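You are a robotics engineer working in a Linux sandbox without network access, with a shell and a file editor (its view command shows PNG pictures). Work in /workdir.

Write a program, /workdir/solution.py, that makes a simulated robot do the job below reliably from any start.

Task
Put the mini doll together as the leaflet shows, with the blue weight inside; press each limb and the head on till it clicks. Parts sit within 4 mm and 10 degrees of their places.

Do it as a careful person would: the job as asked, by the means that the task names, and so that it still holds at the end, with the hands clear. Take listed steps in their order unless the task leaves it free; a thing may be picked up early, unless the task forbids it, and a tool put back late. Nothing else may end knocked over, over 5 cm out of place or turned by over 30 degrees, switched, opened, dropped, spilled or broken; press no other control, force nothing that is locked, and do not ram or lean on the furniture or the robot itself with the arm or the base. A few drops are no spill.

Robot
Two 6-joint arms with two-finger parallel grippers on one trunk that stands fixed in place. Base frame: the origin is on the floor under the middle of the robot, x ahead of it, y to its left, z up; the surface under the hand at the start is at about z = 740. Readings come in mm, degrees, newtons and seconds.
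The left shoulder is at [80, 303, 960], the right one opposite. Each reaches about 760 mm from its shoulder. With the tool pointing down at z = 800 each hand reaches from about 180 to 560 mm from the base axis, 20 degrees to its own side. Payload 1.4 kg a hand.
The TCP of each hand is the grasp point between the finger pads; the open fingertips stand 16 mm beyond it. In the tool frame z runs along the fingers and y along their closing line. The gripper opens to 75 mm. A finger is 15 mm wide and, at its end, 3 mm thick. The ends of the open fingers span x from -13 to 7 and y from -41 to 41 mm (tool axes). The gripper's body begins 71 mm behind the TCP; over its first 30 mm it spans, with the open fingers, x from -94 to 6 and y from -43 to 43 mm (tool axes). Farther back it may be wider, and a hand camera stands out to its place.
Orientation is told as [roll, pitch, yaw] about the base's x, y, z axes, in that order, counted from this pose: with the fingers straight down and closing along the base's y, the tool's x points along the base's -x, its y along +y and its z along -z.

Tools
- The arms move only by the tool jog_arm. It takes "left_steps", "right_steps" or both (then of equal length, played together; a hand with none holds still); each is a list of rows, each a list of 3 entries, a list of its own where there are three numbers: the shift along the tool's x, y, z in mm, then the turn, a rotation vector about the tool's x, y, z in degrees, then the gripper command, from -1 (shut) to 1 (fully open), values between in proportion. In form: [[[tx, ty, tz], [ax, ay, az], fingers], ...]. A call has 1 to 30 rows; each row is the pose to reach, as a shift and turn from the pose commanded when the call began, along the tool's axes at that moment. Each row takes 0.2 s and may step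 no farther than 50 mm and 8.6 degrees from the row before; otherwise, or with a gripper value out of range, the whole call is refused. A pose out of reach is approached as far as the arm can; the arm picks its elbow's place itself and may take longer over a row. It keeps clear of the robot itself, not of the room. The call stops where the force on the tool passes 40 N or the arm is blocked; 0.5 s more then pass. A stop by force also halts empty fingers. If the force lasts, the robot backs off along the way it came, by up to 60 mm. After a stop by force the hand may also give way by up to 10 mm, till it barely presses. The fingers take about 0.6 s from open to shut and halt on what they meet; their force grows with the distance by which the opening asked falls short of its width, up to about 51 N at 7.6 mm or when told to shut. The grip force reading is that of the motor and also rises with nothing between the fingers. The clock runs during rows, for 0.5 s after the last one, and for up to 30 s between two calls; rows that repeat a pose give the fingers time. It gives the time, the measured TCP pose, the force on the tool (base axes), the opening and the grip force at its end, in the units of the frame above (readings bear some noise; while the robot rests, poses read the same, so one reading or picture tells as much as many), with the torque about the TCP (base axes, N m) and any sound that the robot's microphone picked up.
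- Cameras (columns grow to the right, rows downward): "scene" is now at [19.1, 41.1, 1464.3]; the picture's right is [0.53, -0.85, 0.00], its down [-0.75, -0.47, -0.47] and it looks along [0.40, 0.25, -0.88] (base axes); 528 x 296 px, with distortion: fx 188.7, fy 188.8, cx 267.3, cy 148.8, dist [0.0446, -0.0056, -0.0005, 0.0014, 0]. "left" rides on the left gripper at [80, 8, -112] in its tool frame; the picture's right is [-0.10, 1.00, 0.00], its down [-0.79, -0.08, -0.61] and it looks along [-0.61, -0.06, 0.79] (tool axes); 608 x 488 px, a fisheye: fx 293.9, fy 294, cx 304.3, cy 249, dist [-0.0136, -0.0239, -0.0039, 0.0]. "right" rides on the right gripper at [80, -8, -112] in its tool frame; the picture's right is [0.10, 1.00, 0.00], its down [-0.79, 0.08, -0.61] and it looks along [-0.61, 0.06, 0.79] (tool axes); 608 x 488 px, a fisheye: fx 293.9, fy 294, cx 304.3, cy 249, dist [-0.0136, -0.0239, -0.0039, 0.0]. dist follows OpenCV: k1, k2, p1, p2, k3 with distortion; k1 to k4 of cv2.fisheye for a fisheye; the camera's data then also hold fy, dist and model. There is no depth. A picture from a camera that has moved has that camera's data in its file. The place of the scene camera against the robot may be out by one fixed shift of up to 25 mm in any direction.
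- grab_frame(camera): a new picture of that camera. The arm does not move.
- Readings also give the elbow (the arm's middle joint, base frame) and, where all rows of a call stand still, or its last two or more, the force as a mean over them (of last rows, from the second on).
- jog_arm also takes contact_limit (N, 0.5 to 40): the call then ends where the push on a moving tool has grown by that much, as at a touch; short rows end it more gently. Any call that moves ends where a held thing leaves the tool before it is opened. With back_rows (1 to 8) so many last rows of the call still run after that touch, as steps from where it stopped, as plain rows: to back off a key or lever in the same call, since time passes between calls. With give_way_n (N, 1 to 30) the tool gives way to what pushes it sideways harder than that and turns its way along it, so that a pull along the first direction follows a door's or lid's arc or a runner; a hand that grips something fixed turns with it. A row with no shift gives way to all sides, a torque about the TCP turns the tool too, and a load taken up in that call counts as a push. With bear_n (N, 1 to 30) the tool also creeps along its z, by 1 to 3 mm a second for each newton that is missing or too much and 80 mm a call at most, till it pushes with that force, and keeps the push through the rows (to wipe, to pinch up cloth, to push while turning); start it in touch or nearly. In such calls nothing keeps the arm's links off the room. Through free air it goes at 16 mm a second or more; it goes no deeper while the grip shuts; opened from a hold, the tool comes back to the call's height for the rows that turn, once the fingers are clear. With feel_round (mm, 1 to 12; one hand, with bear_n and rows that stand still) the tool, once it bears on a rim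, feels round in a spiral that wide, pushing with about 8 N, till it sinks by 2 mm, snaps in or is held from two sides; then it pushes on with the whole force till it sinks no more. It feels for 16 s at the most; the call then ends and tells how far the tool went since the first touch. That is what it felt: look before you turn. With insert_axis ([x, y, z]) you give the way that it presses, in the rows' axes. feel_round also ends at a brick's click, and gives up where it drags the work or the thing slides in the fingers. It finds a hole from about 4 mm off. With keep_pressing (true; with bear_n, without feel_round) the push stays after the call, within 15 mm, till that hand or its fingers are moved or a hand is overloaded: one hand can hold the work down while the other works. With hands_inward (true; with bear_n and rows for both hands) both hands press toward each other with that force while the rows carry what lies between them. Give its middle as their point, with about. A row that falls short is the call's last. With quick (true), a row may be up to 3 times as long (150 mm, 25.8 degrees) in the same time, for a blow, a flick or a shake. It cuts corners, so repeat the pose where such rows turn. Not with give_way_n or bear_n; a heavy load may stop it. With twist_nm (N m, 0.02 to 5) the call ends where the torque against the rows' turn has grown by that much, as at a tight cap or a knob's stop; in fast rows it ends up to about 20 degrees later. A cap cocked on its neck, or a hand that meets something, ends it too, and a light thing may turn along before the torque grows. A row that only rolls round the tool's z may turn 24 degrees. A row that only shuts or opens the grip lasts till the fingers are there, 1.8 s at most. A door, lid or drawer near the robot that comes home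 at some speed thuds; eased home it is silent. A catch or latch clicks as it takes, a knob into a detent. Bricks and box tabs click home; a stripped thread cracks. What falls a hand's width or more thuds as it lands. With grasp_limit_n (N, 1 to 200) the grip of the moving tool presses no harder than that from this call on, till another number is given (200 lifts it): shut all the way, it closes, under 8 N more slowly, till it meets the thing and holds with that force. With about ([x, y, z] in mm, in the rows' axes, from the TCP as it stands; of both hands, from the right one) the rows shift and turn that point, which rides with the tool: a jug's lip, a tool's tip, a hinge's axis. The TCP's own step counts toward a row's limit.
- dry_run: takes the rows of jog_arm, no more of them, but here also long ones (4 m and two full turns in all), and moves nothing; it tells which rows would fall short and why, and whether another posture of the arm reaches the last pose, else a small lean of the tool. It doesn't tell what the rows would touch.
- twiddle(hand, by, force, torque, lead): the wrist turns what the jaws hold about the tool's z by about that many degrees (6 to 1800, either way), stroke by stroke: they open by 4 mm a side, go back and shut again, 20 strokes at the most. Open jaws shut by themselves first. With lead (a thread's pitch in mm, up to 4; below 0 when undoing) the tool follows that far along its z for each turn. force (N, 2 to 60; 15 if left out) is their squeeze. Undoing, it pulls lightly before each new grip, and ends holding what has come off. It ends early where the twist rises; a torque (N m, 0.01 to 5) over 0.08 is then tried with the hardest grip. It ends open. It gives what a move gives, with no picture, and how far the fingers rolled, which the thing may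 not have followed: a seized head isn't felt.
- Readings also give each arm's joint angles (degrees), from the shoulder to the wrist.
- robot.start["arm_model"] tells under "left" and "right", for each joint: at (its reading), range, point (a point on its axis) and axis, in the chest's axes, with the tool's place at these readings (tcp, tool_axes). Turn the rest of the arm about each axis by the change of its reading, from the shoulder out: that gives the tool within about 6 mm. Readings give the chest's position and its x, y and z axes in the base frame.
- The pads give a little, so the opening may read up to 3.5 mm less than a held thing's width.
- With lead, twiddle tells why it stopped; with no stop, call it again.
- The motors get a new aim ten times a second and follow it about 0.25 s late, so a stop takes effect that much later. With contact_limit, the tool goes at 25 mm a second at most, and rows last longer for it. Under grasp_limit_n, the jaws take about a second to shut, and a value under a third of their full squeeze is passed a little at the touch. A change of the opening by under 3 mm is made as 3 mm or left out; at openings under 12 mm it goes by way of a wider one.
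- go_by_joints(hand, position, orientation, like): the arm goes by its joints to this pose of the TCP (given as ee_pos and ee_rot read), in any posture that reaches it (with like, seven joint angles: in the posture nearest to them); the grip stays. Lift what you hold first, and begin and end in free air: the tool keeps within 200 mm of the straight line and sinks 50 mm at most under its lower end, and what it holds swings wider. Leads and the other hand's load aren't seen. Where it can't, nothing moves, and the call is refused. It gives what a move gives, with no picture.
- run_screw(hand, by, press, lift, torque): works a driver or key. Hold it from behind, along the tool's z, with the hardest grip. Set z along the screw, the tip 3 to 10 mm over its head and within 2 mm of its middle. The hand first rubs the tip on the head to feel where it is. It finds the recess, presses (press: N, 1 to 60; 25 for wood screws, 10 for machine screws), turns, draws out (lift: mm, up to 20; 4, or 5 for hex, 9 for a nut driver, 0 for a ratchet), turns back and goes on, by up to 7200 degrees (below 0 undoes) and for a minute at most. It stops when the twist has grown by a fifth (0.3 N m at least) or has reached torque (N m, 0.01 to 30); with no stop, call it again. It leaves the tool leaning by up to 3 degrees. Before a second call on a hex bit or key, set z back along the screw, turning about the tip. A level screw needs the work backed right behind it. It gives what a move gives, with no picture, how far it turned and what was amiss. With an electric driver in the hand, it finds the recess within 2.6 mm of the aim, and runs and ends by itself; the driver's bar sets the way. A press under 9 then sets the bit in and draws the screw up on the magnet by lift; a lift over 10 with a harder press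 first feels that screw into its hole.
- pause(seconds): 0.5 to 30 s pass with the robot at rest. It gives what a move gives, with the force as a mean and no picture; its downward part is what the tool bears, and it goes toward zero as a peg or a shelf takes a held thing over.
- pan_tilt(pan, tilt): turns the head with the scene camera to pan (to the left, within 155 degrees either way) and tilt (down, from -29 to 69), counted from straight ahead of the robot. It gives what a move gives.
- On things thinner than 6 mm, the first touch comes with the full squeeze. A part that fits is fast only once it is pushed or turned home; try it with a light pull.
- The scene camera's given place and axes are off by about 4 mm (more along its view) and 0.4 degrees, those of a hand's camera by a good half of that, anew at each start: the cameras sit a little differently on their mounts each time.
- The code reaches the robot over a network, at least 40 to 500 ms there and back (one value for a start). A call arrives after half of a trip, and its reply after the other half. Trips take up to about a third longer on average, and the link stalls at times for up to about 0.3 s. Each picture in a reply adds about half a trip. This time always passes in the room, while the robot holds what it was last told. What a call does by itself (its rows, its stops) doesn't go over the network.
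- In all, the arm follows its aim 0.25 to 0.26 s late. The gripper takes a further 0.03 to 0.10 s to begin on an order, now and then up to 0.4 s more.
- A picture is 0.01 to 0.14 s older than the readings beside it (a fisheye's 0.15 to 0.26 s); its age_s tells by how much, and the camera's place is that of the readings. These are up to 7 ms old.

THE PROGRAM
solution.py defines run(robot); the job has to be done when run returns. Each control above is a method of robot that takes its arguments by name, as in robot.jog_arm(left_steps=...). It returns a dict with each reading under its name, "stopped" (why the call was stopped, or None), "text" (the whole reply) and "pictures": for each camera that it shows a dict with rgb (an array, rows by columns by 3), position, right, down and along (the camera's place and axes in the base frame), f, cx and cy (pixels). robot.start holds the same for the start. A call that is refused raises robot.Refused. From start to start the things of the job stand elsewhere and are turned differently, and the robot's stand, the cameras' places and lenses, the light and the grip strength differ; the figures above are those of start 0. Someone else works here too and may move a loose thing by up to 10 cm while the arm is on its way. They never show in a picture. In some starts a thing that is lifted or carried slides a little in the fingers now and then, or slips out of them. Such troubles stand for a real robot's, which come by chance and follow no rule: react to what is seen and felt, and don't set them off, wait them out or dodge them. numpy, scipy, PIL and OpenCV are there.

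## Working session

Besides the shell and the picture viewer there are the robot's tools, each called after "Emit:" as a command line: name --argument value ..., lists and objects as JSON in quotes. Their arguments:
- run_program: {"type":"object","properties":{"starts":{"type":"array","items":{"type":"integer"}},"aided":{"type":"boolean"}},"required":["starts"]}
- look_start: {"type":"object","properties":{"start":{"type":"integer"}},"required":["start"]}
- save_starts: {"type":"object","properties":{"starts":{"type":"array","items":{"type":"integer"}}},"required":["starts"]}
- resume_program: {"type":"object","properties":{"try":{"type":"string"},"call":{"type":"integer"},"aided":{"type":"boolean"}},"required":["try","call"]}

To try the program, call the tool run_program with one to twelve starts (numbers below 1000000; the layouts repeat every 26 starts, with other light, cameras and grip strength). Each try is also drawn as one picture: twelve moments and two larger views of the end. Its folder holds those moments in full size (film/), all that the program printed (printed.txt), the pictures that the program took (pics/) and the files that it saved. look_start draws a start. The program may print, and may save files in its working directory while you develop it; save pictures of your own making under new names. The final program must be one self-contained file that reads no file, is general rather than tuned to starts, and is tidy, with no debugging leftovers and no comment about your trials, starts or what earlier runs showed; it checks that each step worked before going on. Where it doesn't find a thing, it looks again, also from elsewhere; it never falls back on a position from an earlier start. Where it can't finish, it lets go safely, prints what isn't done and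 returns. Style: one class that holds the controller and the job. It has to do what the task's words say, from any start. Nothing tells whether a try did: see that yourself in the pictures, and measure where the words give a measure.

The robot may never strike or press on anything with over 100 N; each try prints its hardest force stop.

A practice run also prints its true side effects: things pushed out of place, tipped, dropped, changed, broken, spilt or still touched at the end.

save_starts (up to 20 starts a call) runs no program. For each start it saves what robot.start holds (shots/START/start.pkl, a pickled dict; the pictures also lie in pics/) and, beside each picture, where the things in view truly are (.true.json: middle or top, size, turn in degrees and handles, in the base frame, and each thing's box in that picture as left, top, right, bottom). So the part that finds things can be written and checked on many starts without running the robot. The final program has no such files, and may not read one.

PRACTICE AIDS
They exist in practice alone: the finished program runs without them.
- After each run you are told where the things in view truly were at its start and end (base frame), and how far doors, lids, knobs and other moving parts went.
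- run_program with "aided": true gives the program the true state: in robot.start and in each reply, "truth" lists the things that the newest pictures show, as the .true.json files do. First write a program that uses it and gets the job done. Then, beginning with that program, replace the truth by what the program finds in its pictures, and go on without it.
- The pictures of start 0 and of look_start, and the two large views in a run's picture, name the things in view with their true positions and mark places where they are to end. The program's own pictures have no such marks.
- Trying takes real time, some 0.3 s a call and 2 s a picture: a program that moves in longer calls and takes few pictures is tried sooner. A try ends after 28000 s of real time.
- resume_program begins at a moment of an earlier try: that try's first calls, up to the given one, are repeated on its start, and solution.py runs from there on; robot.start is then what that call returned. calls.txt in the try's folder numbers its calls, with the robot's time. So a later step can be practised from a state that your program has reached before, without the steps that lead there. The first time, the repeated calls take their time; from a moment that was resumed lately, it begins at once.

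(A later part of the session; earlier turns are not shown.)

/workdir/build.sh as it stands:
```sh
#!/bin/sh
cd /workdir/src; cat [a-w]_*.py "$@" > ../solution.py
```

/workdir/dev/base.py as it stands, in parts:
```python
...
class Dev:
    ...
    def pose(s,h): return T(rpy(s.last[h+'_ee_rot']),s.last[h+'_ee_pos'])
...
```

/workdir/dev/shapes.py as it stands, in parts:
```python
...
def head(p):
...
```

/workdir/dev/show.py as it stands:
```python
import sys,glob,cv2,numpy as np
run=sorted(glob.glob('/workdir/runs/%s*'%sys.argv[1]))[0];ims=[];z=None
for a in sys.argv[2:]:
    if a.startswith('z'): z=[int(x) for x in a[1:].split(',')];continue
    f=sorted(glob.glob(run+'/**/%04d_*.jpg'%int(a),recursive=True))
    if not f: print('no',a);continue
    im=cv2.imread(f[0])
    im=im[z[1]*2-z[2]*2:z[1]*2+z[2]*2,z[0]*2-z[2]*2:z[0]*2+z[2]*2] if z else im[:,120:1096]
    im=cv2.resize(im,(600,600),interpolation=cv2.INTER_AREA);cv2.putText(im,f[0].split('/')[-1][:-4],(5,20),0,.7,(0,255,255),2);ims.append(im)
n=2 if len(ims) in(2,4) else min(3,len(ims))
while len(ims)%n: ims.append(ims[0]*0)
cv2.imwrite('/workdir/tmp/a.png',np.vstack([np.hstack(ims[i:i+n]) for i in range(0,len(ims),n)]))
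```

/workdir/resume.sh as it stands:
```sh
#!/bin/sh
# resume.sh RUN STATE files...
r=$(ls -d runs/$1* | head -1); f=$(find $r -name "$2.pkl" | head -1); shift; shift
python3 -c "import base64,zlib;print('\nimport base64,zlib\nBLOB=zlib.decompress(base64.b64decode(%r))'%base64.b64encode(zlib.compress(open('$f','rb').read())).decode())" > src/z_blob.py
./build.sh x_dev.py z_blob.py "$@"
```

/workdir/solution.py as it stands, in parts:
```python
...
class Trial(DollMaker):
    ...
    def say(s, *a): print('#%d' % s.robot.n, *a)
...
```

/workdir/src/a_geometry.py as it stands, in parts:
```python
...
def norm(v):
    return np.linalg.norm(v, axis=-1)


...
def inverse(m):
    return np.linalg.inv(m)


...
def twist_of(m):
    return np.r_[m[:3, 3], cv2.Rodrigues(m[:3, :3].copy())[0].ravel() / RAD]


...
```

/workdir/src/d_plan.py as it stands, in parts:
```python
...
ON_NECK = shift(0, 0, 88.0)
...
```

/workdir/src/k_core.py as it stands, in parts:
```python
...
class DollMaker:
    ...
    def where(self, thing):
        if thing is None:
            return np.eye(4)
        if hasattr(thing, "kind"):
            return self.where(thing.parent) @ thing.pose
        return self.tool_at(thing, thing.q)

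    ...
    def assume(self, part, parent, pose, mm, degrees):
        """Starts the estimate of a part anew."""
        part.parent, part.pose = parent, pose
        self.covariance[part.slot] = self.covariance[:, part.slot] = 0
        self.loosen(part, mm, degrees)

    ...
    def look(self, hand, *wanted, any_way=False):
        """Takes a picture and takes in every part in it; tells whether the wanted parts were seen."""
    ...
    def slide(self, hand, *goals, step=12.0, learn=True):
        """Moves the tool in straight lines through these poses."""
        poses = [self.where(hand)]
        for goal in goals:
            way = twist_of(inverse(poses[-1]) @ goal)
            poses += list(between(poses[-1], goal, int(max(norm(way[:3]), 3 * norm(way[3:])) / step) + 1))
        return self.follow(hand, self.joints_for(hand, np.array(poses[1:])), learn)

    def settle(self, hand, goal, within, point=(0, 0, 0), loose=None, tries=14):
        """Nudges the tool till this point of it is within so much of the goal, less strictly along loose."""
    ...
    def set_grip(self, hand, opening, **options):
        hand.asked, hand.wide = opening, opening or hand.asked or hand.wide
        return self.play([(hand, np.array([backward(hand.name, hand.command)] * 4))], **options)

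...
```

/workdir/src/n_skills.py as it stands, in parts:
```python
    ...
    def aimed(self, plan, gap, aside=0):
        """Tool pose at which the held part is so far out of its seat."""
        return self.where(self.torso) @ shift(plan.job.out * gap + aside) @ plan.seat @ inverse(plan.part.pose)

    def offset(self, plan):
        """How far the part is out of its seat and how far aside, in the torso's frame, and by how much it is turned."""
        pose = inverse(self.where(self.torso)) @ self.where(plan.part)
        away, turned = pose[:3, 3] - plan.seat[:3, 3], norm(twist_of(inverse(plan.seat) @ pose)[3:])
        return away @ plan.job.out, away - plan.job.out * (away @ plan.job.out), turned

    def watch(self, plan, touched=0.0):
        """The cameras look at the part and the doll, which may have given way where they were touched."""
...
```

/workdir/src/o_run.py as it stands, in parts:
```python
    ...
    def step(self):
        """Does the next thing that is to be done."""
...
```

```bash
cd /workdir/dev; sed -n '300,335p' ../runs/040_start4/printed.txt | cut -c1-200; sed -n '483,500p' ../runs/040_start4/calls.txt | cut -c1-200
```

```text
#462 look left True !torso:0.50/300/2 head:0.60/111/0 !leg:0.13/102/0 !right:0.00/171/0 sooth:0.99/98/0
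#464 look left True !torso:0.38/364/3 !leg:0.27/87/1 !right:0.00/175/0 sooth:0.99/117/5
#466 look left True !torso:0.53/356/4 !leg:0.29/85/0 !right:0.00/144/0 sooth:0.70/110/4
#472 settle left False 6 [-3.12  0.36  1.05 -1.12 -0.36  0.78] bias [-0.02 -0.36  0.16 -0.16 -0.1   0.04] band [0.23 0.58 0.65 0.57 0.51 0.33]
#474 look left False !torso:0.44/368/4 !leg:0.27/83/0 !right:0.00/142/0 !sooth:0.17/29/0
#475 look left True !torso:0.44/368/4 !leg:0.26/83/0 !right:0.00/142/0 sooth:1.02/71/1
#476 picked 9.8 [-5.25 -0.02  0.72 -0.15  5.7   1.26]
#479 look left True torso:0.75/234/0 head:0.64/223/1 !lefta:0.06/174/0 !right:0.01/171/0 sooth:0.99/69/0
#480 look left True torso:0.77/231/0 head:0.65/218/0 !lefta:0.07/176/0 !right:0.01/177/0 sooth:1.00/71/0
#483 look right True torso:0.90/114/0 head:0.98/199/3 leg:0.96/136/1 right:0.93/111/0 sooth:0.94/23/0
#484 look left True torso:0.86/239/0 head:0.95/166/0 leg:0.93/292/0 leg:0.97/160/0 lefta:0.96/187/0 right:0.85/162/1 sooth:1.07/67/0
#484 read [12.44 -1.84 25.33] seen [ 13.64   7.72  23.65 -10.28  -2.24   0.07] F [0.7 0.  0.7]
#485 STOPPED stopped in row 8 (left hand): the held thing left the tool; the commanded pose is now the measured one
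#485 jog_arm ['heard: thud, thud']
#485 FORGET soother
Setback: the soother slipped out
#485 RECOVER [('assemble', 2214), ('assemble', 2007), ('engage', 1933), ('check', 1461)]
#491 jog_arm ['left hand out of reach, approached as far as the arm can: row 2 (row 2: joint 4 at its end (1 is at the shoulder); short by 28.0 mm and 1.0 degrees)']
Setback: the left hand was stopped
#491 RECOVER [('search', 1547), ('visit', 1534), ('park', 1471), ('travel', 1452), ('check', 1463)]
#494 jog_arm ['left hand out of reach, approached as far as the arm can: row 1 (row 1: joint 4 at its end (1 is at the shoulder); short by 19.0 mm and 0.0 degrees)']
Setback: the left hand was stopped
#494 RECOVER [('search', 1547), ('visit', 1534), ('park', 1471), ('travel', 1452), ('check', 1463)]
#497 jog_arm ['left hand out of reach, approached as far as the arm can: row 1 (row 1: joint 4 at its end (1 is at the shoulder); short by 19.0 mm and 1.0 degrees)']
Setback: the left hand was stopped
#497 RECOVER [('search', 1547), ('visit', 1534), ('park', 1471), ('travel', 1452), ('check', 1463)]
#500 jog_arm ['left hand out of reach, approached as far as the arm can: row 1 (row 1: joint 4 at its end (1 is at the shoulder); short by 20.0 mm and 0.0 degrees)']
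Setback: the left hand was stopped
#500 RECOVER [('search', 1547), ('visit', 1534), ('park', 1471), ('travel', 1452), ('check', 1463)]
#503 jog_arm ['left hand out of reach, approached as far as the arm can: row 1 (row 1: joint 4 at its end (1 is at the shoulder); short by 16.0 mm and 0.0 degrees)']
Setback: the left hand was stopped
#503 RECOVER [('search', 1547), ('visit', 1534), ('park', 1471), ('travel', 1452), ('check', 1463)]
#506 jog_arm ['left hand out of reach, approached as far as the arm can: row 1 (row 1: joint 4 at its end (1 is at the shoulder); short by 19.0 mm and 0.0 degrees)']
Setback: the left hand was stopped
#506 RECOVER [('search', 1547), ('visit', 1534), ('park', 1471), ('travel', 1452), ('check', 1463)]
#511 look right True leg:0.98/174/0 leg:0.97/175/1 right:0.90/178/1
483 853.1 s grab_frame
484 853.8 s grab_frame
485 856.8 s jog_arm
486 858.4 s pause
487 860.1 s jog_arm
488 861.8 s jog_arm
489 864.0 s jog_arm
490 867.5 s jog_arm
491 868.8 s jog_arm
492 870.5 s pause
493 873.9 s jog_arm
494 874.9 s jog_arm
495 876.6 s pause
496 880.0 s jog_arm
497 880.9 s jog_arm
498 882.6 s pause
499 886.2 s jog_arm
500 887.1 s jog_arm
```

```bash
cd /workdir/dev; export OMP_NUM_THREADS=1 OPENBLAS_NUM_THREADS=1; python3 show.py 040_start16 135 137 139 153
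```

```text
(no output)
```

View /workdir/tmp/a.png

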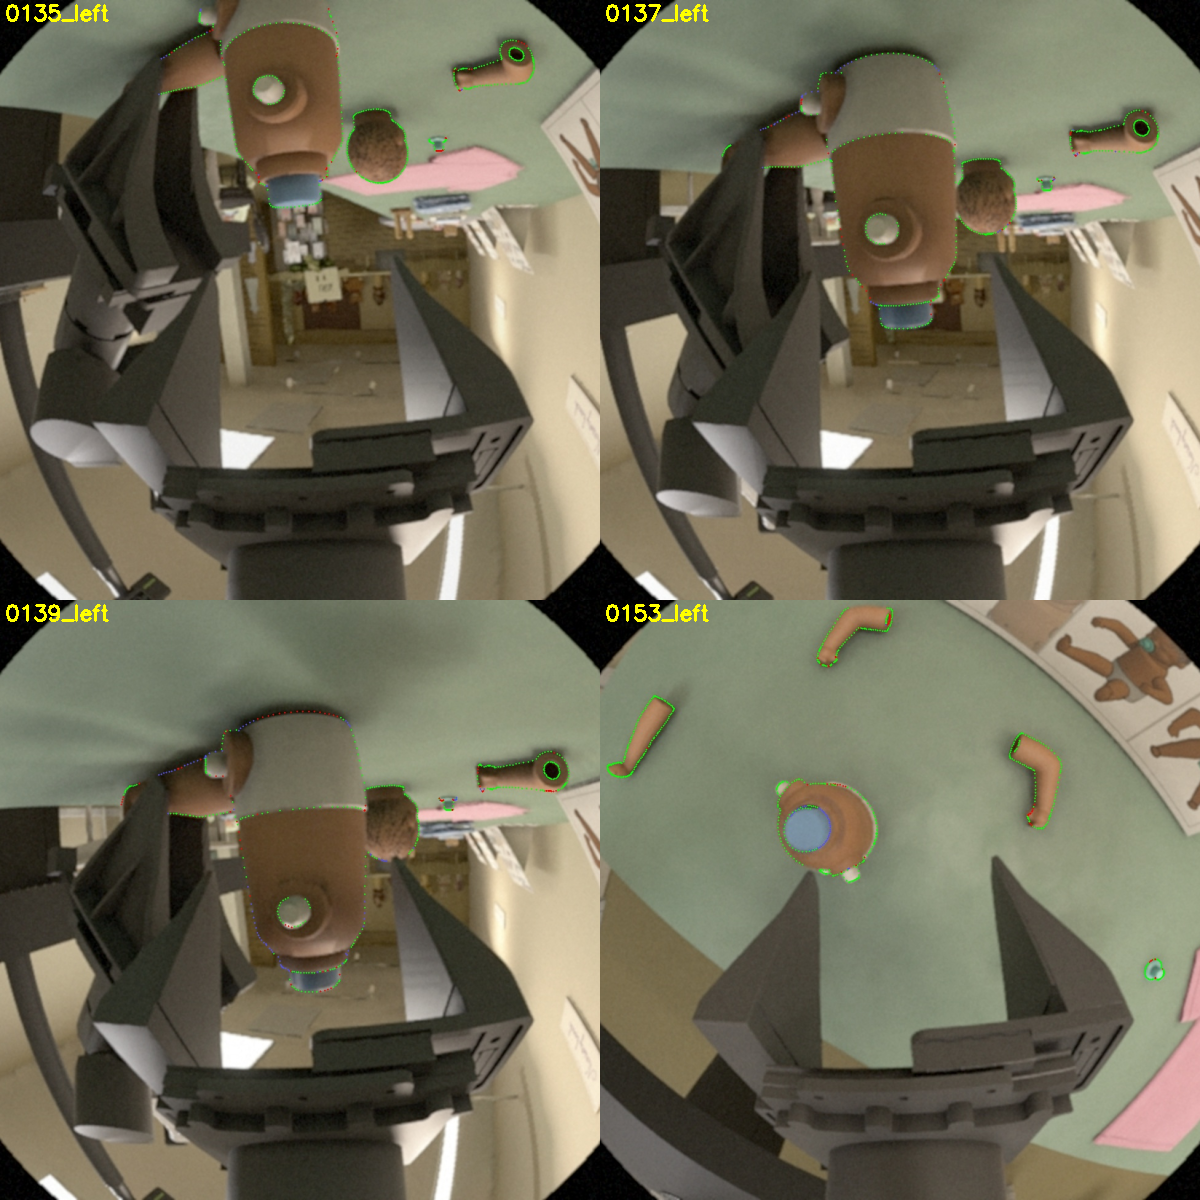

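```bash
cd /workdir/dev; for s in 1 16 8; do echo == $s; sed -n '/JOB soother/,$p' ../runs/040_start$s/printed.txt | grep -v ' look ' | cut -c1-150 | head -75; done
```

```text
== 1
#441 JOB soother
#441 PICK right soother at [521.02  -4.68 739.11  -0.54   0.18  27.12] tilt -24
#455 settle right False 6 [-0.11 -1.15 -1.16 -0.05 -0.18 -0.36] bias [-0.01 -0.21 -0.29  0.04 -0.07  0.01] band [0.23 0.68 0.49 0.48 0.39 0.36]
#458 picked 10.3 [ 0.86  1.45 -2.29  2.17 -1.1  -0.27]
#466 read [ -2.37 -10.29  24.87] seen [-3.8  -9.84 22.99 -1.94  0.32 -0.48] F [ 0.  -1.8  0.3]
#470 read [-0.55 -3.    3.56] seen [ 0.51 -2.98  5.47 -0.54  0.11 -0.05] F [-1.1 -1.4  1.1]
#474 read [-0.05  2.02  2.42] seen [-0.08  1.86  2.87 -0.05 -0.04 -0.18] F [-1.  -2.8  0.7]
#477 read [ 0.35  1.17 -0.48] seen [ 0.5   0.99  0.05 -0.33 -0.5  -0.07] F [-1.7 -2.4 -0.4]
#481 read [ 2.43 -1.18  2.14] seen [ 2.26 -0.88  2.2  -0.11  0.04 -0.75] F [-0.9 -0.1  0.7]
#485 read [-1.41  3.63  2.96] seen [-2.38  3.92  2.8  -0.21 -0.97  0.29] F [-1.3 -4.6  0.6]
#489 read [-0.56 -1.08  2.76] seen [-0.79 -0.88  2.84 -0.05 -0.13 -0.58] F [-0.9 -2.1  0.3]
#492 read [-1.16  0.52 -0.02] seen [-0.51  0.8   0.42  0.33 -0.01  0.28] F [-2.1 -3.5  0.2]
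#496 read [-1.67  0.87  2.86] seen [-0.84  1.07  2.57  0.49  0.68  0.26] F [-0.8 -0.1 -1.1]
#499 read [ 0.92 -1.15 -1.87] seen [ 0.51  0.32  0.67 -1.13 -0.23 -0.01] F [ 0.7  5.4 -1.1]
#503 read [ 1.23 -6.17  2.51] seen [ 2.24 -7.73  0.37  1.46  1.5  -1.11] F [-0.4 -0.1 -1.2]
#507 read [-2.77  5.26  2.56] seen [-2.05  4.58  2.08  0.09  0.81  0.12] F [-1.1 -1.   1.1]
#511 read [-0.2   1.33  2.58] seen [-0.08  1.38  2.45 -0.16  0.3  -0.06] F [-0.4  0.6 -0.3]
#514 read [ 0.24 -0.72 -1.83] seen [ 0.37  1.02  0.72 -0.97 -0.4  -0.05] F [-1.1  4.5 -0.1]
#518 read [ 0.86 -2.57  3.02] seen [ 1.33 -4.09  0.61  1.36  1.59 -0.45] F [-2.1 -5.2  1.5]
#522 read [-1.64  4.52  3.21] seen [-2.09  4.51  2.57 -0.32 -0.51  0.49] F [-1.9 -3.4 -0.1]
#526 read [0.24 1.16 2.72] seen [ 0.18  1.35  2.46  0.18 -0.29  0.02] F [-0.7 -1.6 -0.3]
#529 read [ 1.75 -1.23 -3.01] seen [ 0.65  1.    0.64 -2.43 -2.05  0.09] F [-1.9 -3.6  0.3]
Setback: the soother won't enter
#529 RECOVER [('assemble', 2214), ('assemble', 2007), ('engage', 1946)]
#532 JOB soother
#532 PICK right soother at [428.59 129.63 933.96 -83.21 -53.76  73.94] tilt 67
#533 picked 10.3 [-0. -0.  0.  0.  0.  0.]
#540 read [ -1.69 -10.96  24.21] seen [ -1.97 -11.32  23.03  -2.08   0.09   0.18] F [ 0.5 -1.   0. ]
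#544 read [-0.18  0.4   2.7 ] seen [ 0.76  0.22  4.53 -0.25  0.19 -0.12] F [-0.9 -1.4  1.2]
#547 read [-0.78 -0.74 -0.53] seen [-0.5   0.2   0.46 -0.23  0.26 -0.01] F [-0.4  0.8 -1.8]
#551 read [-1.26  3.09  3.48] seen [-0.98  2.03  3.15  0.39  0.88  0.24] F [-0.9 -2.3  0.6]
#555 read [ 3.58 -2.22  2.64] seen [ 3.84 -1.83  3.38 -0.47 -0.19 -0.19] F [-0.7 -0.2  0.3]
#559 read [-1.19 -1.49  3.59] seen [-1.01 -1.59  3.9  -0.23 -0.07 -0.43] F [-2.6 -4.3  0. ]
#562 read [ 0.88 -0.04 -0.96] seen [ 0.45  1.03  1.16 -0.93 -0.88 -0.13] F [-2.5 -4.4 -0.2]
#566 read [-2.29 -1.7   3.3 ] seen [-1.61 -2.57  1.58  1.2   1.4  -0.17] F [-1.4 -3.1  0. ]
#570 read [-0.03 -0.23  3.51] seen [-0.38 -0.09  3.03  0.21  0.06 -0.03] F [-0.8 -3.1 -0.5]
#573 read [-0.22 -0.2  -0.9 ] seen [ 0.04  0.77  1.3  -0.74 -0.2   0.24] F [-1.5  1.3  1. ]
#577 read [ 2.92 -2.15  2.31] seen [ 2.7  -2.52  0.33  0.37  0.27 -0.41] F [-0.7  1.6  1. ]
#581 read [0.41 1.78 2.68] seen [ 0.3   1.49  1.53  0.36  0.67 -0.08] F [-1.4 -4.3  0.6]
#584 read [-0.17  0.55 -0.59] seen [ 0.18  1.72  1.33 -0.77 -0.77  0.05] F [-0.9  2.3 -0.4]
#588 read [-2.92  3.81  3.63] seen [-2.37  2.71  2.15  0.99  1.43  0.35] F [-0.8 -2.6  0.2]
#592 read [-0.   -3.21  2.51] seen [ 0.34 -3.51  2.32 -0.16  0.55  0.07] F [-1.8 -2.7  0.9]
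#596 read [-0.21  0.48  2.89] seen [-0.39  0.69  2.14  0.16 -0.    0.07] F [-1.2 -2.   0.1]
#599 read [-0.02  0.95 -1.71] seen [ 0.23  2.    1.21 -1.53 -0.31  0.21] F [-1.6  0.   1.9]
#603 read [-1.53  1.82  3.92] seen [-1.1   0.95  1.77  1.8   1.41  0.24] F [-2.4 -4.   0.5]
#606 read [ 0.45 -1.47 -2.92] seen [ 0.25  1.56  1.14 -1.94 -1.2   0.56] F [0.1 4.4 0.2]
Setback: the soother won't enter
#606 RECOVER [('assemble', 2214), ('assemble', 2007), ('engage', 1946)]
#609 JOB soother
#609 PICK right soother at [426.13 129.42 931.82 -81.29 -56.06  77.53] tilt 64
#610 picked 10.3 [-0. -0.  0.  0.  0.  0.]
#617 read [ -4.37 -10.87  24.43] seen [ -4.46 -10.6   23.06   0.88  -0.63   0.34] F [ 0.6 -0.1  2.1]
#621 read [-0.12  1.02  3.72] seen [ 1.33  0.85  5.62 -0.33  0.17  0.05] F [-1.8 -3.9  0.7]
#624 read [ 2.62 -5.2  -2.29] seen [ 2.4  -4.89 -1.47 -0.67  0.1  -0.5 ] F [-0.3  2.5 -0.2]
#628 read [-1.35  3.78  3.48] seen [-1.97  3.71  3.49 -0.44 -0.15  0.08] F [-1.3 -4.   0.6]
#632 read [-0.52  1.19  3.48] seen [-0.56  1.4   3.63 -0.08  0.33  0.31] F [-1.7 -5.1 -0.2]
#635 read [ 0.28  1.18 -0.12] seen [-0.14  1.55  0.17 -0.53 -0.84 -0.07] F [-1.2 -0.3  0.4]
#639 read [ 0.2  -0.41  3.19] seen [ 0.15 -0.13  3.14 -0.04  0.32  0.1 ] F [-1.6 -3.3  0.5]
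#642 read [-0.14 -0.37  0.23] seen [-0.35  0.98  0.29 -0.02 -1.01  0.37] F [ 0.4  4.6 -1.4]
#646 read [-0.38 -1.15  2.78] seen [-0.72 -1.92  2.74 -0.2   0.23 -0.05] F [-1.8 -3.5  1.2]
#649 read [ 0.97  0.34 -0.73] seen [ 0.4   0.89  0.41 -0.86 -0.94  0.28] F [-2.3 -3.8  0.6]
#653 read [ 0.39 -2.3   3.09] seen [ 0.25 -2.28  2.24  0.45  0.41 -0.31] F [-1.5 -2.   0.1]
#656 read [ 0.81 -2.85 -1.42] seen [ 1.17 -2.18 -0.68  0.05  0.2  -0.33] F [ 0.7  4.9 -0.7]
#657 jog_arm ['heard: snap']
#662 read [-1.62  0.11  4.57] seen [ 0.06  0.63 -0.16 -2.07 -1.55 -0.06] F [-1.5 -0.4  0.2]
#666 done soother [-0.03  0.94 -0.08  0.89  0.11 -0.05]
The doll is put together.
== 16
#497 JOB soother
#497 PICK right soother at [ 534.57 -238.5   739.81   -0.05   -0.02   -0.25] tilt -24
#510 picked 19.0 [ 0.24 -0.13  0.43  0.95 -0.22 -0.22]
#517 read [ -0.14 -12.05  24.18] seen [ -1.68 -11.76  22.39   0.38  -0.05  -0.37] F [-0.2 -0.2  0.5]
#521 read [-0.83  1.31  3.26] seen [ 0.25  2.19  5.81 -0.36 -0.25  0.21] F [ 0.1  1.2 -0.2]
#525 read [ 1.14 -2.47  3.67] seen [ 0.75 -2.38  3.9  -0.66  0.12 -0.13] F [ 0.6  4.2 -0.7]
#529 read [ 0.36 -3.17  2.88] seen [ 0.35 -3.2   2.8  -0.49  0.22 -0.1 ] F [ 1.3  3.2 -0.1]
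#533 read [-0.86  0.18  3.89] seen [-0.78  0.2   4.11  0.03  0.22  0.1 ] F [ 0.6  3.1 -0.9]
#536 read [ 0.22  1.18 -0.37] seen [ 0.02  1.4   0.04 -0.27 -0.56  0.06] F [0.3 3.3 0.3]
#540 read [-1.72 -0.74  2.72] seen [-1.54 -1.1   2.74 -0.03  0.2  -0.  ] F [-1.  -1.8  0.4]
#543 read [ 0.88  1.9  -0.98] seen [ 0.15  1.58  0.16 -0.11 -1.21  0.18] F [-1.9 -1.1  1.8]
#547 read [0.03 0.02 3.54] seen [-0.52  1.19  3.69  0.15 -0.06 -0.22] F [2.1 3.4 0.1]
#550 read [-1.14  1.33 -0.49] seen [-0.72  0.86  0.03 -0.41 -0.23  0.25] F [-2.3 -1.   0.7]
#554 read [ 0.14 -0.75  3.16] seen [ 0.04 -0.24  2.83  0.19  0.45 -0.09] F [ 0.6  3.5 -0.8]
#557 read [-0.09  0.16 -0.48] seen [-0.21  0.35  0.25  0.32 -0.43  0.43] F [-0.5  3.8 -0.6]
#561 read [-1.68 -1.91  4.39] seen [-1.01 -2.01  3.79 -0.07  1.32  0.3 ] F [ 0.5  1.1 -1. ]
#564 read [ 2.15 -0.98 -2.07] seen [ 2.2  -0.78 -1.04 -0.68 -0.28  0.07] F [-1.1  0.8  0.2]
#565 jog_arm ['heard: snap']
#568 read [-1.52  0.33  5.29] seen [ 0.25 -0.35  4.42 -0.22 -0.12  0.38] F [-1.   1.7  0.1]
#572 done soother [-0.19  0.91 -0.04  1.09  0.02 -0.02]
The doll is put together.
== 8
#546 JOB soother
#546 PICK left soother at [417.45  59.14 740.15   0.04   0.07  -2.39] tilt -24
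#558 picked 19.0 [-1.46 -1.32  0.23 -0.35  0.39  0.  ]
#566 read [-8.61 -7.11 24.46] seen [-8.36 -8.13 24.17  0.15 -0.18 -0.31] F [-0.8 -0.3  2.4]
#570 read [1.74 0.82 3.2 ] seen [ 1.04  1.37  3.84  0.09  0.11 -0.29] F [-1.6  0.7  1.8]
#571 jog_arm ['heard: snap']
#575 done soother [ 0.44  0.76  0.07  0.91 -0.44  0.01]
The doll is put together.
```

```bash
cd /workdir; cat src/x_e.py; cat > src/x_e.py <<'EOF'


class E(Trial):
    def engage(s, plan):
        hand, aim = plan.hand, np.zeros(3)
        for attempt in range(8):
            s.slide(hand, s.aimed(plan, 12, aim), step=4)
            s.slide(hand, s.aimed(plan, 2.5, aim), step=1.5, learn=False)
            s.watch(plan)
            gap, aside, _ = s.offset(plan)
            s.say('gap', gap, aside, 'head', twist_of(inverse(ON_NECK) @ s.head.pose))
            if norm(aside) < 2.0 or s.clicked: break
            aim -= 0.6 * aside
        s.say('open', s.clicked)
        s.set_grip(hand, 32)
        s.say('opened', s.clicked)
        s.assume(plan.part, s.torso, plan.seat, 3, 5)
        for h in plan.watchers * 2: s.look(h, s.torso, plan.part)
        s.say('rest', s.offset(plan))
        raise KeyError


def run(robot):
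    s = E(robot)
    try: s.step()
    except KeyError: pass
EOF
./resume.sh 040_start16 P0497 x_e.py
```

```text
def run(robot):
    s = Trial(robot); hand = s.hands[1]; R = s.robot
    def tell(r):
        print(R.n, r.get('clock'), r.get('right_ee_pos'), r.get('right_grip_width'), r.get('right_finger_force'), r.get('right_contact_force'), r.get('stopped'), [(t['name'][-8:], t['centre'], t.get('tilt')) for t in r.get('truth', []) if 'torso' in t['name']])
    hand.asked = 0
    s.play([(hand, np.array([backward(hand.name, hand.command)] * 4))], grasp_limit_n=7); tell(R.last)
    tell(R.grab_frame(camera='right'))
    s.slide(hand, raised(s.where(hand), 30), step=8); tell(R.last)
    for k in range(3):
        tell(R.pause(seconds=0.5)); tell(R.grab_frame(camera='right'))
```

Emit:
resume_program --try "040_start16" --call 497 --aided true

```text
start 16: the program ran to its end; ended at 1160 s after 32 calls; force stops 0; side effects: none; picture: runs/043_start16/film.png
truly, at the start (base frame, mm): mini doll torso middle [431.0, 127.0, 788.0], turned 46.0 degrees; body weight middle [495.0, 359.0, 781.0], turned -167.0 degrees; mini doll leg middle [435.0, 286.0, 758.0], turned 0.0 degrees; mini doll leg middle [457.0, -35.0, 758.0], turned 2.0 degrees; mini doll arm middle [601.0, 157.0, 750.0], turned -161.0 degrees; mini doll arm middle [581.0, -22.0, 750.0], turned -166.0 degrees; mini doll head middle [480.0, -130.0, 774.0], turned 32.0 degrees; magnetic soother middle [539.0, -234.0, 748.0], turned 139.0 degrees; pink baby t-shirt middle [533.0, -500.0, 742.0], its own corners (two of the hem, then the upper outer ends) [[366.0, -653.0, 742.0], [338.0, -385.0, 745.0], [599.0, -283.0, 743.0], [643.0, -699.0, 743.0]], the middle of its top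 edge [693.0, -483.0, 742.0], 100% lying open
truly, at the end (base frame, mm): mini doll torso middle [474.0, 70.0, 788.0], turned -107.0 degrees; mini doll leg middle [423.0, 118.0, 760.0], turned -138.0 degrees; mini doll leg middle [405.0, 58.0, 760.0], turned -86.0 degrees; mini doll arm middle [460.0, 122.0, 809.0], turned 177.0 degrees; mini doll arm middle [434.0, 34.0, 810.0], turned 149.0 degrees; mini doll head middle [471.0, 71.0, 862.0], turned -107.0 degrees; leaflet middle [768.0, 29.0, 873.0], turned -94.0 degrees
#497 JOB soother
#497 PICK right soother at [ 534.57 -238.5   739.81   -0.05   -0.02   -0.25] tilt -24
#501 look right True sooth:0.99/78/1
#503 look right True sooth:0.99/97/0
#505 look right True sooth:0.99/111/0
#507 look right True sooth:1.01/119/0
#511 look right False !sooth:0.37/35/0
#512 look right True sooth:1.04/72/1
#513 picked 10.6 [ 0.32  6.32 -0.79  5.94 -0.54 -0.43]
#515 look right True torso:0.91/206/1 head:0.92/221/0 lefta:0.91/174/0 right:0.94/177/0 sooth:0.88/75/0
#516 look right True torso:0.92/210/0 head:0.92/221/0 lefta:0.90/174/0 right:0.94/177/0 sooth:0.89/75/0
#519 look left False torso:0.75/164/0 head:0.98/193/0 leg:0.87/185/0 lefta:0.85/95/0 right:0.84/60/0 !sooth:0.53/16/0
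#520 look right True torso:0.73/205/0 head:0.90/177/0 leg:0.92/286/1 leg:0.85/206/0 lefta:0.76/186/0 right:0.94/174/0 sooth:1.01/72/0
#520 read [  1.06 -12.21  23.23] seen [ -0.06 -12.01  23.75   0.18   0.01  -0.34] F [-0.1 -0.2  1.3]
#523 look left False torso:0.81/152/0 head:0.98/193/0 leg:0.84/185/0 !lefta:0.82/24/0 right:0.84/56/0 !sooth:0.01/19/0
#524 look right True torso:0.82/237/3 head:0.95/154/0 leg:0.91/346/0 leg:0.79/257/0 lefta:0.74/190/0 right:0.88/191/0 sooth:1.03/72/0
#524 read [-0.08  0.49  3.31] seen [ 0.45  1.76  4.98  0.32 -0.51 -0.16] F [ 0.3  4.5 -1.6]
#524 gap 4.981077938722784 [ 0.   -0.45 -1.76] head [ 0.24  0.06 -0.81  0.01 -0.16 -0.  ]
#524 open False
#525 jog_arm ['heard: thud, thud']
#525 opened False
#526 look left False torso:0.78/151/0 head:0.98/191/0 leg:0.88/185/0 !lefta:0.92/24/0 right:0.86/56/0 !sooth:0.00/27/0
#527 look right False torso:0.82/230/0 head:0.89/156/0 leg:0.91/345/0 leg:0.78/250/0 lefta:0.79/188/0 right:0.86/190/0 !sooth:0.00/115/0
#528 look left False torso:0.78/151/0 head:0.99/190/0 leg:0.88/185/0 lefta:0.90/29/0 right:0.84/56/0 !sooth:0.00/27/0
#529 look right False torso:0.81/241/0 head:0.90/151/0 leg:0.90/339/0 leg:0.75/251/0 lefta:0.80/186/0 right:0.87/190/0 !sooth:0.00/115/0
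#529 rest (np.float64(2.1316282072803006e-14), array([ 0.,  0., -0.]), np.float64(0.0))
```

```bash
cd /workdir; cat > src/x_e.py <<'EOF'


class E(Trial):
    def engage(s, plan):
        hand, aim = plan.hand, np.zeros(3)
        def tell():
            s.watch(plan)
            gap, aside, _ = s.offset(plan)
            s.say('gap %.2f' % gap, aside, 'head', twist_of(inverse(ON_NECK) @ s.head.pose), 'torso', twist_of(s.where(s.torso)), [(t['name'][-8:], t['centre'], t.get('tilt')) for t in s.robot.truth if 'torso' in t['name'] or 'soot' in t['name'] or 'head' in t['name']])
            return gap, aside
        s.slide(hand, s.aimed(plan, 12, aim), step=4)
        s.slide(hand, s.aimed(plan, 4, aim), step=1.5, learn=False)
        tell()
        for g in (3, 2, 1.5, 1, 0.5, 0, -0.5, -1, -1.5):
            s.settle(hand, s.aimed(plan, g), 0.4, point=plan.part.pose[:3, 3], tries=6)
            gap, aside = tell()
            if s.clicked: break
        s.say('open', s.clicked)
        s.set_grip(hand, 32)
        s.say('opened', s.clicked)
        s.assume(plan.part, s.torso, plan.seat, 3, 5)
        for h in plan.watchers * 2: s.look(h, s.torso, plan.part)
        s.say('rest', s.offset(plan))
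        raise KeyError


def run(robot):
    s = E(robot)
    try: s.step()
    except KeyError: pass
EOF
./resume.sh 040_start16 P0497 x_e.py
```

```text
(no output)
```

Emit:
resume_program --try "040_start16" --call 497 --aided true

```text
start 16: the program ran to its end; ended at 1278 s after 101 calls; force stops 0; side effects: none; picture: runs/044_start16/film.png
truly, at the start (base frame, mm): mini doll torso middle [431.0, 127.0, 788.0], turned 46.0 degrees; body weight middle [495.0, 359.0, 781.0], turned -167.0 degrees; mini doll leg middle [435.0, 286.0, 758.0], turned 0.0 degrees; mini doll leg middle [457.0, -35.0, 758.0], turned 2.0 degrees; mini doll arm middle [601.0, 157.0, 750.0], turned -161.0 degrees; mini doll arm middle [581.0, -22.0, 750.0], turned -166.0 degrees; mini doll head middle [480.0, -130.0, 774.0], turned 32.0 degrees; magnetic soother middle [539.0, -234.0, 748.0], turned 139.0 degrees; pink baby t-shirt middle [533.0, -500.0, 742.0], its own corners (two of the hem, then the upper outer ends) [[366.0, -653.0, 742.0], [338.0, -385.0, 745.0], [599.0, -283.0, 743.0], [643.0, -699.0, 743.0]], the middle of its top edge [693.0, -483.0, 742.0], 100% lying open
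truly, at the end (base frame, mm): mini doll torso middle [473.0, 71.0, 788.0], turned -107.0 degrees; mini doll leg middle [421.0, 120.0, 760.0], turned -139.0 degrees; mini doll leg middle [403.0, 59.0, 760.0], turned -87.0 degrees; mini doll arm middle [459.0, 123.0, 809.0], turned 177.0 degrees; mini doll arm middle [432.0, 36.0, 810.0], turned 149.0 degrees; mini doll head middle [470.0, 72.0, 862.0], turned -107.0 degrees; magnetic soother middle [430.0, 84.0, 846.0], turned -106.0 degrees; leaflet middle [768.0, 29.0, 873.0], turned -94.0 degrees
look right True torso:0.80/238/0 head:0.90/138/0 leg:0.91/342/0 leg:0.81/258/1 lefta:0.68/195/0 right:0.86/194/0 sooth:1.03/60/0
#577 read [-1.12  0.67 -0.32] seen [-0.66  0.63 -0.23 -1.19 -0.85 -0.43] F [-0.3 -0.8  0.3]
#577 gap -0.23 [ 0.    0.66 -0.63] head [ 0.23  0.04 -0.8  -0.15 -0.13  0.45] torso [470.01  64.49 741.33   0.08   0.42 162.28] [('ll torso', [473.0, 71.0, 788.0], 0), ('oll head', [470.0, 72.0, 862.0], 0), (' soother', [430.0, 84.0, 846.0], 91)]
#583 settle right False 6 [ 1.04 -0.8   0.58 -0.27  1.23 -1.  ] bias [ 0.03 -0.06 -0.34  0.15  0.06 -0.06] band [0.25 0.6  0.42 0.42 0.48 0.29]
#584 look left False torso:0.82/156/0 head:0.97/197/0 leg:0.90/171/1 right:0.77/53/0 !sooth:0.21/15/0
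#585 look right True torso:0.80/222/0 head:0.92/129/0 leg:0.92/341/0 leg:0.82/272/1 lefta:0.70/183/0 right:0.89/190/0 sooth:1.04/59/0
#585 read [0.45 0.58 0.23] seen [ 0.16  0.57 -0.19 -1.25 -0.53 -0.61] F [-1.  -1.  -0.2]
#585 gap -0.19 [ 0.   -0.16 -0.57] head [ 0.22  0.06 -0.8  -0.14 -0.12  0.45] torso [469.93  64.53 741.33   0.09   0.57 162.71] [('ll torso', [473.0, 71.0, 788.0], 0), ('oll head', [470.0, 72.0, 862.0], 0), (' soother', [430.0, 84.0, 846.0], 90)]
#591 settle right False 6 [ 0.95 -0.56  0.09 -0.66  1.39 -0.26] bias [ 0.03 -0.06 -0.34  0.15  0.06 -0.06] band [0.25 0.6  0.42 0.42 0.48 0.29]
#592 look left False torso:0.88/158/0 head:0.98/198/0 leg:0.88/171/0 right:0.80/53/0 !sooth:0.01/15/0
#593 look right True torso:0.80/226/0 head:0.90/131/0 leg:0.91/341/0 leg:0.82/279/0 lefta:0.68/185/0 right:0.88/190/0 sooth:1.04/59/0
#593 read [ 0.25  0.09 -0.43] seen [ 0.32  0.35 -0.24 -1.17 -0.38 -0.97] F [ 0.4 -0.4  0.3]
#593 gap -0.24 [ 0.   -0.32 -0.35] head [ 0.21  0.07 -0.8  -0.13 -0.1   0.47] torso [469.92  64.55 741.37   0.14   0.51 162.64] [('ll torso', [473.0, 71.0, 788.0], 0), ('oll head', [470.0, 72.0, 862.0], 0), (' soother', [430.0, 85.0, 846.0], 90)]
#593 open False
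#594 opened False
#595 look left False torso:0.88/160/0 head:0.98/196/0 leg:0.90/171/0 right:0.81/53/0
#596 look right True torso:0.80/224/2 head:0.90/114/0 leg:0.92/345/0 leg:0.80/276/1 lefta:0.69/185/0 right:0.92/189/0 sooth:1.00/118/0
#597 look left False torso:0.88/156/0 head:0.98/197/0 leg:0.90/171/0 right:0.80/55/0 !sooth:0.35/17/0
#598 look right True torso:0.81/228/0 head:0.90/114/0 leg:0.93/342/0 leg:0.80/262/0 lefta:0.69/185/0 right:0.92/189/0 sooth:1.01/118/0
#598 rest (np.float64(0.32089039145127884), array([ 0.  ,  0.04, -1.18]), np.float64(0.7689424429906209))
```

```bash
cd /workdir; grep -v " look \| read " runs/044_start16/printed.txt | cut -c1-260
```

```text
#497 JOB soother
#497 PICK right soother at [ 534.57 -238.5   739.81   -0.05   -0.02   -0.25] tilt -24
#510 picked 19.0 [ 0.2   0.11  0.52  0.4  -0.17 -0.1 ]
#521 gap 5.78 [ 0.   -1.48 -0.84] head [ 0.3  -0.03 -0.81 -0.11 -0.27  0.17] torso [470.47  64.35 741.15   0.34   0.28 162.61] [('ll torso', [474.0, 70.0, 788.0], 0), ('oll head', [471.0, 71.0, 862.0], 0), (' soother', [426.0, 86.0, 846.0], 93)]
#527 settle right False 6 [ 0.41 -0.29 -0.68  0.33  0.55 -0.14] bias [ 0.03 -0.06 -0.34  0.15  0.06 -0.06] band [0.25 0.6  0.42 0.42 0.48 0.29]
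#529 gap 3.61 [ 0.   -0.36  1.49] head [ 0.31 -0.01 -0.8  -0.12 -0.26  0.24] torso [470.5   64.35 741.01   0.34   0.26 162.62] [('ll torso', [474.0, 70.0, 788.0], 0), ('oll head', [471.0, 71.0, 862.0], 0), (' soother', [428.0, 84.0, 848.0], 92)]
#535 settle right False 6 [ 0.41 -0.19  0.27 -0.58  0.64  0.26] bias [ 0.03 -0.06 -0.34  0.15  0.06 -0.06] band [0.25 0.6  0.42 0.42 0.48 0.29]
#537 gap 0.95 [ 0.    0.43 -0.4 ] head [ 0.3   0.01 -0.79 -0.13 -0.22  0.26] torso [470.28  64.6  741.17   0.26   0.36 163.04] [('ll torso', [474.0, 71.0, 788.0], 0), ('oll head', [471.0, 71.0, 862.0], 0), (' soother', [430.0, 83.0, 846.0], 92)]
#543 settle right False 6 [-0.92  0.32  0.04  1.11  1.02 -0.19] bias [ 0.03 -0.06 -0.34  0.15  0.06 -0.06] band [0.25 0.6  0.42 0.42 0.48 0.29]
#545 gap 0.16 [0.   0.38 0.01] head [ 0.26  0.02 -0.79 -0.15 -0.18  0.34] torso [470.24  64.64 741.2    0.14   0.39 162.98] [('ll torso', [473.0, 71.0, 788.0], 0), ('oll head', [470.0, 72.0, 862.0], 0), (' soother', [430.0, 83.0, 847.0], 92)]
#551 settle right False 6 [-0.78 -0.59 -0.07  1.04  1.08 -0.45] bias [ 0.03 -0.06 -0.34  0.15  0.06 -0.06] band [0.25 0.6  0.42 0.42 0.48 0.29]
#553 gap 0.21 [ 0.   -0.42 -0.21] head [ 0.25  0.02 -0.8  -0.17 -0.16  0.39] torso [470.19  64.6  741.29   0.11   0.52 162.88] [('ll torso', [473.0, 71.0, 788.0], 0), ('oll head', [470.0, 72.0, 862.0], 0), (' soother', [430.0, 84.0, 846.0], 92)]
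#559 settle right False 6 [-0.33 -0.19  0.77  0.92  1.68 -0.41] bias [ 0.03 -0.06 -0.34  0.15  0.06 -0.06] band [0.25 0.6  0.42 0.42 0.48 0.29]
#561 gap -0.07 [ 0.   -0.08 -0.91] head [ 0.24  0.02 -0.79 -0.16 -0.15  0.42] torso [470.15  64.63 741.31   0.11   0.48 162.68] [('ll torso', [473.0, 71.0, 788.0], 0), ('oll head', [470.0, 72.0, 862.0], 0), (' soother', [430.0, 84.0, 846.0], 92)]
#567 settle right False 6 [-0.12 -0.16  0.36  0.53  0.53 -1.07] bias [ 0.03 -0.06 -0.34  0.15  0.06 -0.06] band [0.25 0.6  0.42 0.42 0.48 0.29]
#569 gap -0.10 [ 0.    0.01 -0.23] head [ 0.23  0.02 -0.8  -0.16 -0.13  0.45] torso [470.05  64.6  741.36   0.13   0.27 161.85] [('ll torso', [473.0, 71.0, 788.0], 0), ('oll head', [470.0, 72.0, 862.0], 0), (' soother', [430.0, 84.0, 847.0], 90)]
#575 settle right False 6 [ 0.52  1.01  0.67  0.09  1.07 -1.33] bias [ 0.03 -0.06 -0.34  0.15  0.06 -0.06] band [0.25 0.6  0.42 0.42 0.48 0.29]
#577 gap -0.23 [ 0.    0.66 -0.63] head [ 0.23  0.04 -0.8  -0.15 -0.13  0.45] torso [470.01  64.49 741.33   0.08   0.42 162.28] [('ll torso', [473.0, 71.0, 788.0], 0), ('oll head', [470.0, 72.0, 862.0], 0), (' soother', [430.0, 84.0, 846.0], 91)]
#583 settle right False 6 [ 1.04 -0.8   0.58 -0.27  1.23 -1.  ] bias [ 0.03 -0.06 -0.34  0.15  0.06 -0.06] band [0.25 0.6  0.42 0.42 0.48 0.29]
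#585 gap -0.19 [ 0.   -0.16 -0.57] head [ 0.22  0.06 -0.8  -0.14 -0.12  0.45] torso [469.93  64.53 741.33   0.09   0.57 162.71] [('ll torso', [473.0, 71.0, 788.0], 0), ('oll head', [470.0, 72.0, 862.0], 0), (' soother', [430.0, 84.0, 846.0], 90)]
#591 settle right False 6 [ 0.95 -0.56  0.09 -0.66  1.39 -0.26] bias [ 0.03 -0.06 -0.34  0.15  0.06 -0.06] band [0.25 0.6  0.42 0.42 0.48 0.29]
#593 gap -0.24 [ 0.   -0.32 -0.35] head [ 0.21  0.07 -0.8  -0.13 -0.1   0.47] torso [469.92  64.55 741.37   0.14   0.51 162.64] [('ll torso', [473.0, 71.0, 788.0], 0), ('oll head', [470.0, 72.0, 862.0], 0), (' soother', [430.0, 85.0, 846.0], 90)]
#593 open False
#594 opened False
#598 rest (np.float64(0.32089039145127884), array([ 0.  ,  0.04, -1.18]), np.float64(0.7689424429906209))
```

```bash
cd /workdir/dev; cat ba2.py; cat t64.py; grep -h "done head\|done leg\|done left\|done right\|done weight\|done soo" ../runs/040_*/printed.txt | sort -k3,4 | cut -c1-90
```

```text
from off import *
import scipy.sparse as sp, scipy.sparse.linalg as spl
blank(); import off; MOD=off._M
NOM={n:None for n in SIDE}
def nominal_mount(run,name):
    st=pickle.loads(pickle.loads(open(rundir(run)+'/dbg/0008.pkl','rb').read())[1]); return st['hands'][name=='right'].mount
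def solve(start,model,prior,SL=np.array([1.3]*3+[.35]*3),verbose=False):
    runs=['036_start%d'%start,'040_start%d'%start]; pics=[]; marks={}; T=truth(start); K=len(prior)
    for run in runs:
        for o in pickle.load(open('/workdir/tmp/meas_%s.pkl'%run,'rb')):
            o['h']=int(o['hand']=='right'); o['run']=run; pics.append(o)
            for f in o['fits']:
                f['key']=(run,f['i'],f['epoch']); m=marks.setdefault(f['key'],dict(k=len(marks),pose=f['world'],kind=f['kind'],rest=f['rest'],truth=None,first=o['n']))
    for key,m in marks.items():
        if key[2]==0 and m['first']<30:
            c=[P for k,P in T if k==m['kind'] and norm(P[:3,3]-m['pose'][:3,3])<70]
            if c:
                m['truth']=min(c,key=lambda P:norm(P[:3,3]-m['pose'][:3,3]))
    mounts=[nominal_mount(runs[1],n) for n in SIDE]
    th=np.zeros((2,K+6)); th[:,:6]=[[o for o in pics if o['h']==h][-1]['offsets'] for h in (0,1)]; sl=np.zeros((len(pics),6)); N=2*(K+6)+6*len(pics)+6*len(marks); P0=2*(K+6); M0=P0+6*len(pics)
    def cam(o,t,s): return model(o['hand'],o['q'],t[:K],o)@pose_of(s)@mounts[o['h']]@pose_of(t[K:])
    for it in range(5):
        H=np.zeros((N,N)); g=np.zeros(N); cost=0; cs=0
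        def add(idx,J,W,r):
            H[np.ix_(idx,idx)]+=J.T@W@J; g[idx]+=J.T@W@r; return r@W@r
        for h in (0,1): cost+=add(np.arange(K+6)+h*(K+6),np.eye(K+6),np.diag(1/np.r_[prior,[1.6]*3,[.25]*3]**2),th[h])
        for i,o in enumerate(pics):
            t=th[o['h']]; C=cam(o,t,sl[i]); Ci=inverse(C)
            J=np.array([twist_of(Ci@cam(o,t+e[:K+6]*.01,sl[i]+e[K+6:]*.01))/.01 for e in np.eye(K+12)]).T
            idx=np.r_[np.arange(K+6)+o['h']*(K+6),P0+6*i+np.arange(6)]
            cs+=add(idx[-6:],np.eye(6),np.diag(1/SL**2),sl[i])
            for f in o['fits']:
                m=marks[f['key']]; mid=apply(f['pose'],MOD[f['kind']].middle); E=Ci@m['pose']
                if f['kind'] in ROUND: E=E@turn(2,azimuth((inverse(E)@f['pose'])[:3,0]))
                doubt=np.diag([.15]*3+[.4]*3)**2; doubt[:3,:3]+=.005**2*np.outer(mid,mid); W=np.linalg.inv(np.eye(6)+f['info']@doubt)@f['info']; W=(W+W.T)/2
                r=twist_about(mid,E@inverse(f['pose'])); A=adjoint(shift(-mid)); c=r@W@r; w=1/(1+c/25) if it>1 else 1/(1+c/2500)
                add(np.r_[idx,M0+6*m['k']+np.arange(6)],np.hstack([-A@J,A@adjoint(Ci@m['pose'])]),W*w,r); cost+=25*np.log(1+c/25)
        for m in marks.values():
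            idx=M0+6*m['k']+np.arange(6); H[idx,idx]+=1e-3; R=REST[m['kind']]
            if m['truth'] is not None:
                Q=m['truth']; Q=Q@turn(2,azimuth((inverse(Q)@m['pose'])[:3,0])) if m['kind'] in ROUND else Q
                cost+=add(idx,np.eye(6),np.diag(1/np.array([1,1,.5,3,3,2.] if m['kind'][-3:] in('arm','leg') else [.6,.6,.4,.3,.3,2])**2),twist_of(inverse(Q)@m['pose']))
            elif m['rest']:
                foot=m['pose']@inverse(R)
                if foot[2,2]>.98: cost+=add(idx,(adjoint(shift(-foot[:3,3]))@adjoint(m['pose']))[2:5],np.diag(1/np.array([.8,3,3] if m['kind'][-3:] in('arm','leg') else [.8,1,1])**2),np.array([foot[2,3]-TABLE,-foot[1,2]/RAD,foot[0,2]/RAD]))
        d=-np.linalg.solve(H,g); th+=d[:P0].reshape(2,-1); sl+=d[P0:M0].reshape(-1,6)
        for m in marks.values(): m['pose']=m['pose']@pose_of(d[M0+6*m['k']:][:6])
    return Record(cost=cost,cs=cs,n=len(pics),th=th,sl=sl,pics=pics,cams=[cam(o,th[o['h']],sl[i]) for i,o in enumerate(pics)])
def m_lever(name,q,t,o): return shift(np.array([4.19,0,-.3])*t[3])@forward(name,q+t[:6])
P_lever=np.array([.9,.5,.5,4,2.8,2.8])
def m_base(name,q,t,o): return about((60,300*SIDE[name],900),np.r_[t[6:11],0])@forward(name,q+t[:6])
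P_base=np.r_[1.5,1.5,1.5,4,2.8,2.8,30,30,30,.01,.01]
def m_full(name,q,t,o):
    F=links(name,q+t[:6]); T=about((60,300*SIDE[name],900),np.r_[t[6:11],0])@F[0]
    for k in range(6): T=T@pose_of(t[11+6*k:17+6*k])@inverse(F[k])@F[k+1]
    return T
P_full=np.r_[1.5,1.5,1.5,4,2.8,2.8,30,30,30,1,1,[5,5,5,1,1,1]*6]
def job(a):
    name,start=a; r=solve(start,globals()['m_'+name],globals()['P_'+name])
    print(name,start,'n',r.n,'cost %.0f slack %.0f'%(r.cost,r.cs),'rms',np.sqrt((r.sl**2).mean(0)).round(2),'\n ',r.th[0].round(1),'\n ',r.th[1].round(1),flush=True); return r
def many(names,starts=(24,0,1,4,8,16)):
    from multiprocessing import Pool
    return Pool(2).map(job,[(n,s) for s in starts for n in names],1)
if __name__=='__main__': many(sys.argv[1].split(','),[int(a) for a in sys.argv[2:]] or (24,0,1,4,8,16))
from off import *
from ba2 import nominal_mount
for run in ['040_start%d'%n for n in (1,8,16)]:
    M={h:nominal_mount(run,h) for h in SIDE}; R=[]
    for f in sorted(glob.glob(rundir(run)+'/dbg/0*.pic')):
        p=pickle.load(open(f,'rb')); st=pickle.loads(pickle.loads(open(f[:-4]+'.pkl','rb').read())[1]); h=st['hands'][p['hand']=='right']
        T=camera_pose(p)@inverse(M[h.name]); F=forward(h.name,h.q); R.append(np.r_[int(f[-8:-4]),h.index,twist_of(inverse(F)@T),twist_about(F[:3,3],T@inverse(F)),backward(h.name,T)-h.q])
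    R=np.array(R)
    for h in (0,1): r=R[R[:,1]==h]; print(run,h,r[:,2:].mean(0),'\n            ',r[:,2:].std(0))
print(R[60:90]); np.set_printoptions(precision=6); print(p['right'],p['down'],p['along'])
#381 done head [ 0.26 -0.72 -0.57 -0.61 -0.32 -0.28]
#412 done head [ 0.4   0.21 -0.68  0.4  -0.69  0.41]
#456 done head [ 0.1  -0.31 -0.73 -0.75 -0.11  0.07]
#497 done head [ 0.41 -0.2  -0.58 -0.15 -0.29  0.03]
#546 done head [ 0.1   0.15 -0.53 -0.02 -0.15  0.38]
#271 done left arm [ 0.82  0.17 -0.   -0.02  0.49 -0.46]
#305 done left arm [ 0.57 -0.08 -0.16  0.33  0.28 -0.09]
#376 done left arm [ 1.34  0.59  0.03  0.38 -0.48 -1.23]
#428 done left arm [ 1.03  0.09 -0.05  0.5   0.24 -0.29]
#444 done left arm [ 1.26  0.59  0.64  1.84 -0.01 -1.37]
#139 done leg [ 0.53 -0.09 -0.07 -0.48 -0.23  0.8 ]
#149 done leg [ 0.63  0.32 -0.14 -0.41  0.21 -0.18]
#152 done leg [ 0.68  0.02 -0.03  0.23  0.07 -0.85]
#158 done leg [ 0.57  0.06  0.09 -0.67 -0.01 -0.63]
#218 done leg [ 1.11 -0.13  0.35 -0.26 -0.08  0.32]
#229 done leg [ 0.39  0.21  0.05 -1.53  0.31 -0.19]
#244 done leg [ 1.04  0.2   0.22 -0.56  0.1   0.3 ]
#249 done leg [ 0.68  0.03  0.4  -0.61  0.02 -0.  ]
#284 done leg [ 0.93  0.02 -0.39 -0.09 -0.38  0.54]
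#211 done leg [0.6  0.1  0.16 0.19 0.12 0.26]
#299 done right arm [ 0.51 -0.03 -0.2  -0.18  0.27  0.3 ]
#325 done right arm [ 0.93 -0.24  0.19 -1.15 -0.3   0.47]
#337 done right arm [ 0.98 -0.05 -0.13 -0.49  0.22  0.68]
#342 done right arm [ 0.97  0.05  0.27 -1.34  0.31 -0.01]
#392 done right arm [ 1.02 -0.18  0.54 -2.26  0.7   0.2 ]
#575 done soother [ 0.44  0.76  0.07  0.91 -0.44  0.01]
#666 done soother [-0.03  0.94 -0.08  0.89  0.11 -0.05]
#572 done soother [-0.19  0.91 -0.04  1.09  0.02 -0.02]
#102 done weight [ 0.32  0.29 -0.34  0.62 -0.41 -0.01]
#92 done weight [ 0.    0.95 -0.18  1.6  -0.01 -0.1 ]
#92 done weight [ 0.57  0.36 -0.35  0.68 -0.96 -0.05]
#94 done weight [ 0.25  0.05 -0.3   0.21 -0.36  0.01]
#85 done weight [-0.55  0.49 -0.03  0.79  1.25 -0.02]
```

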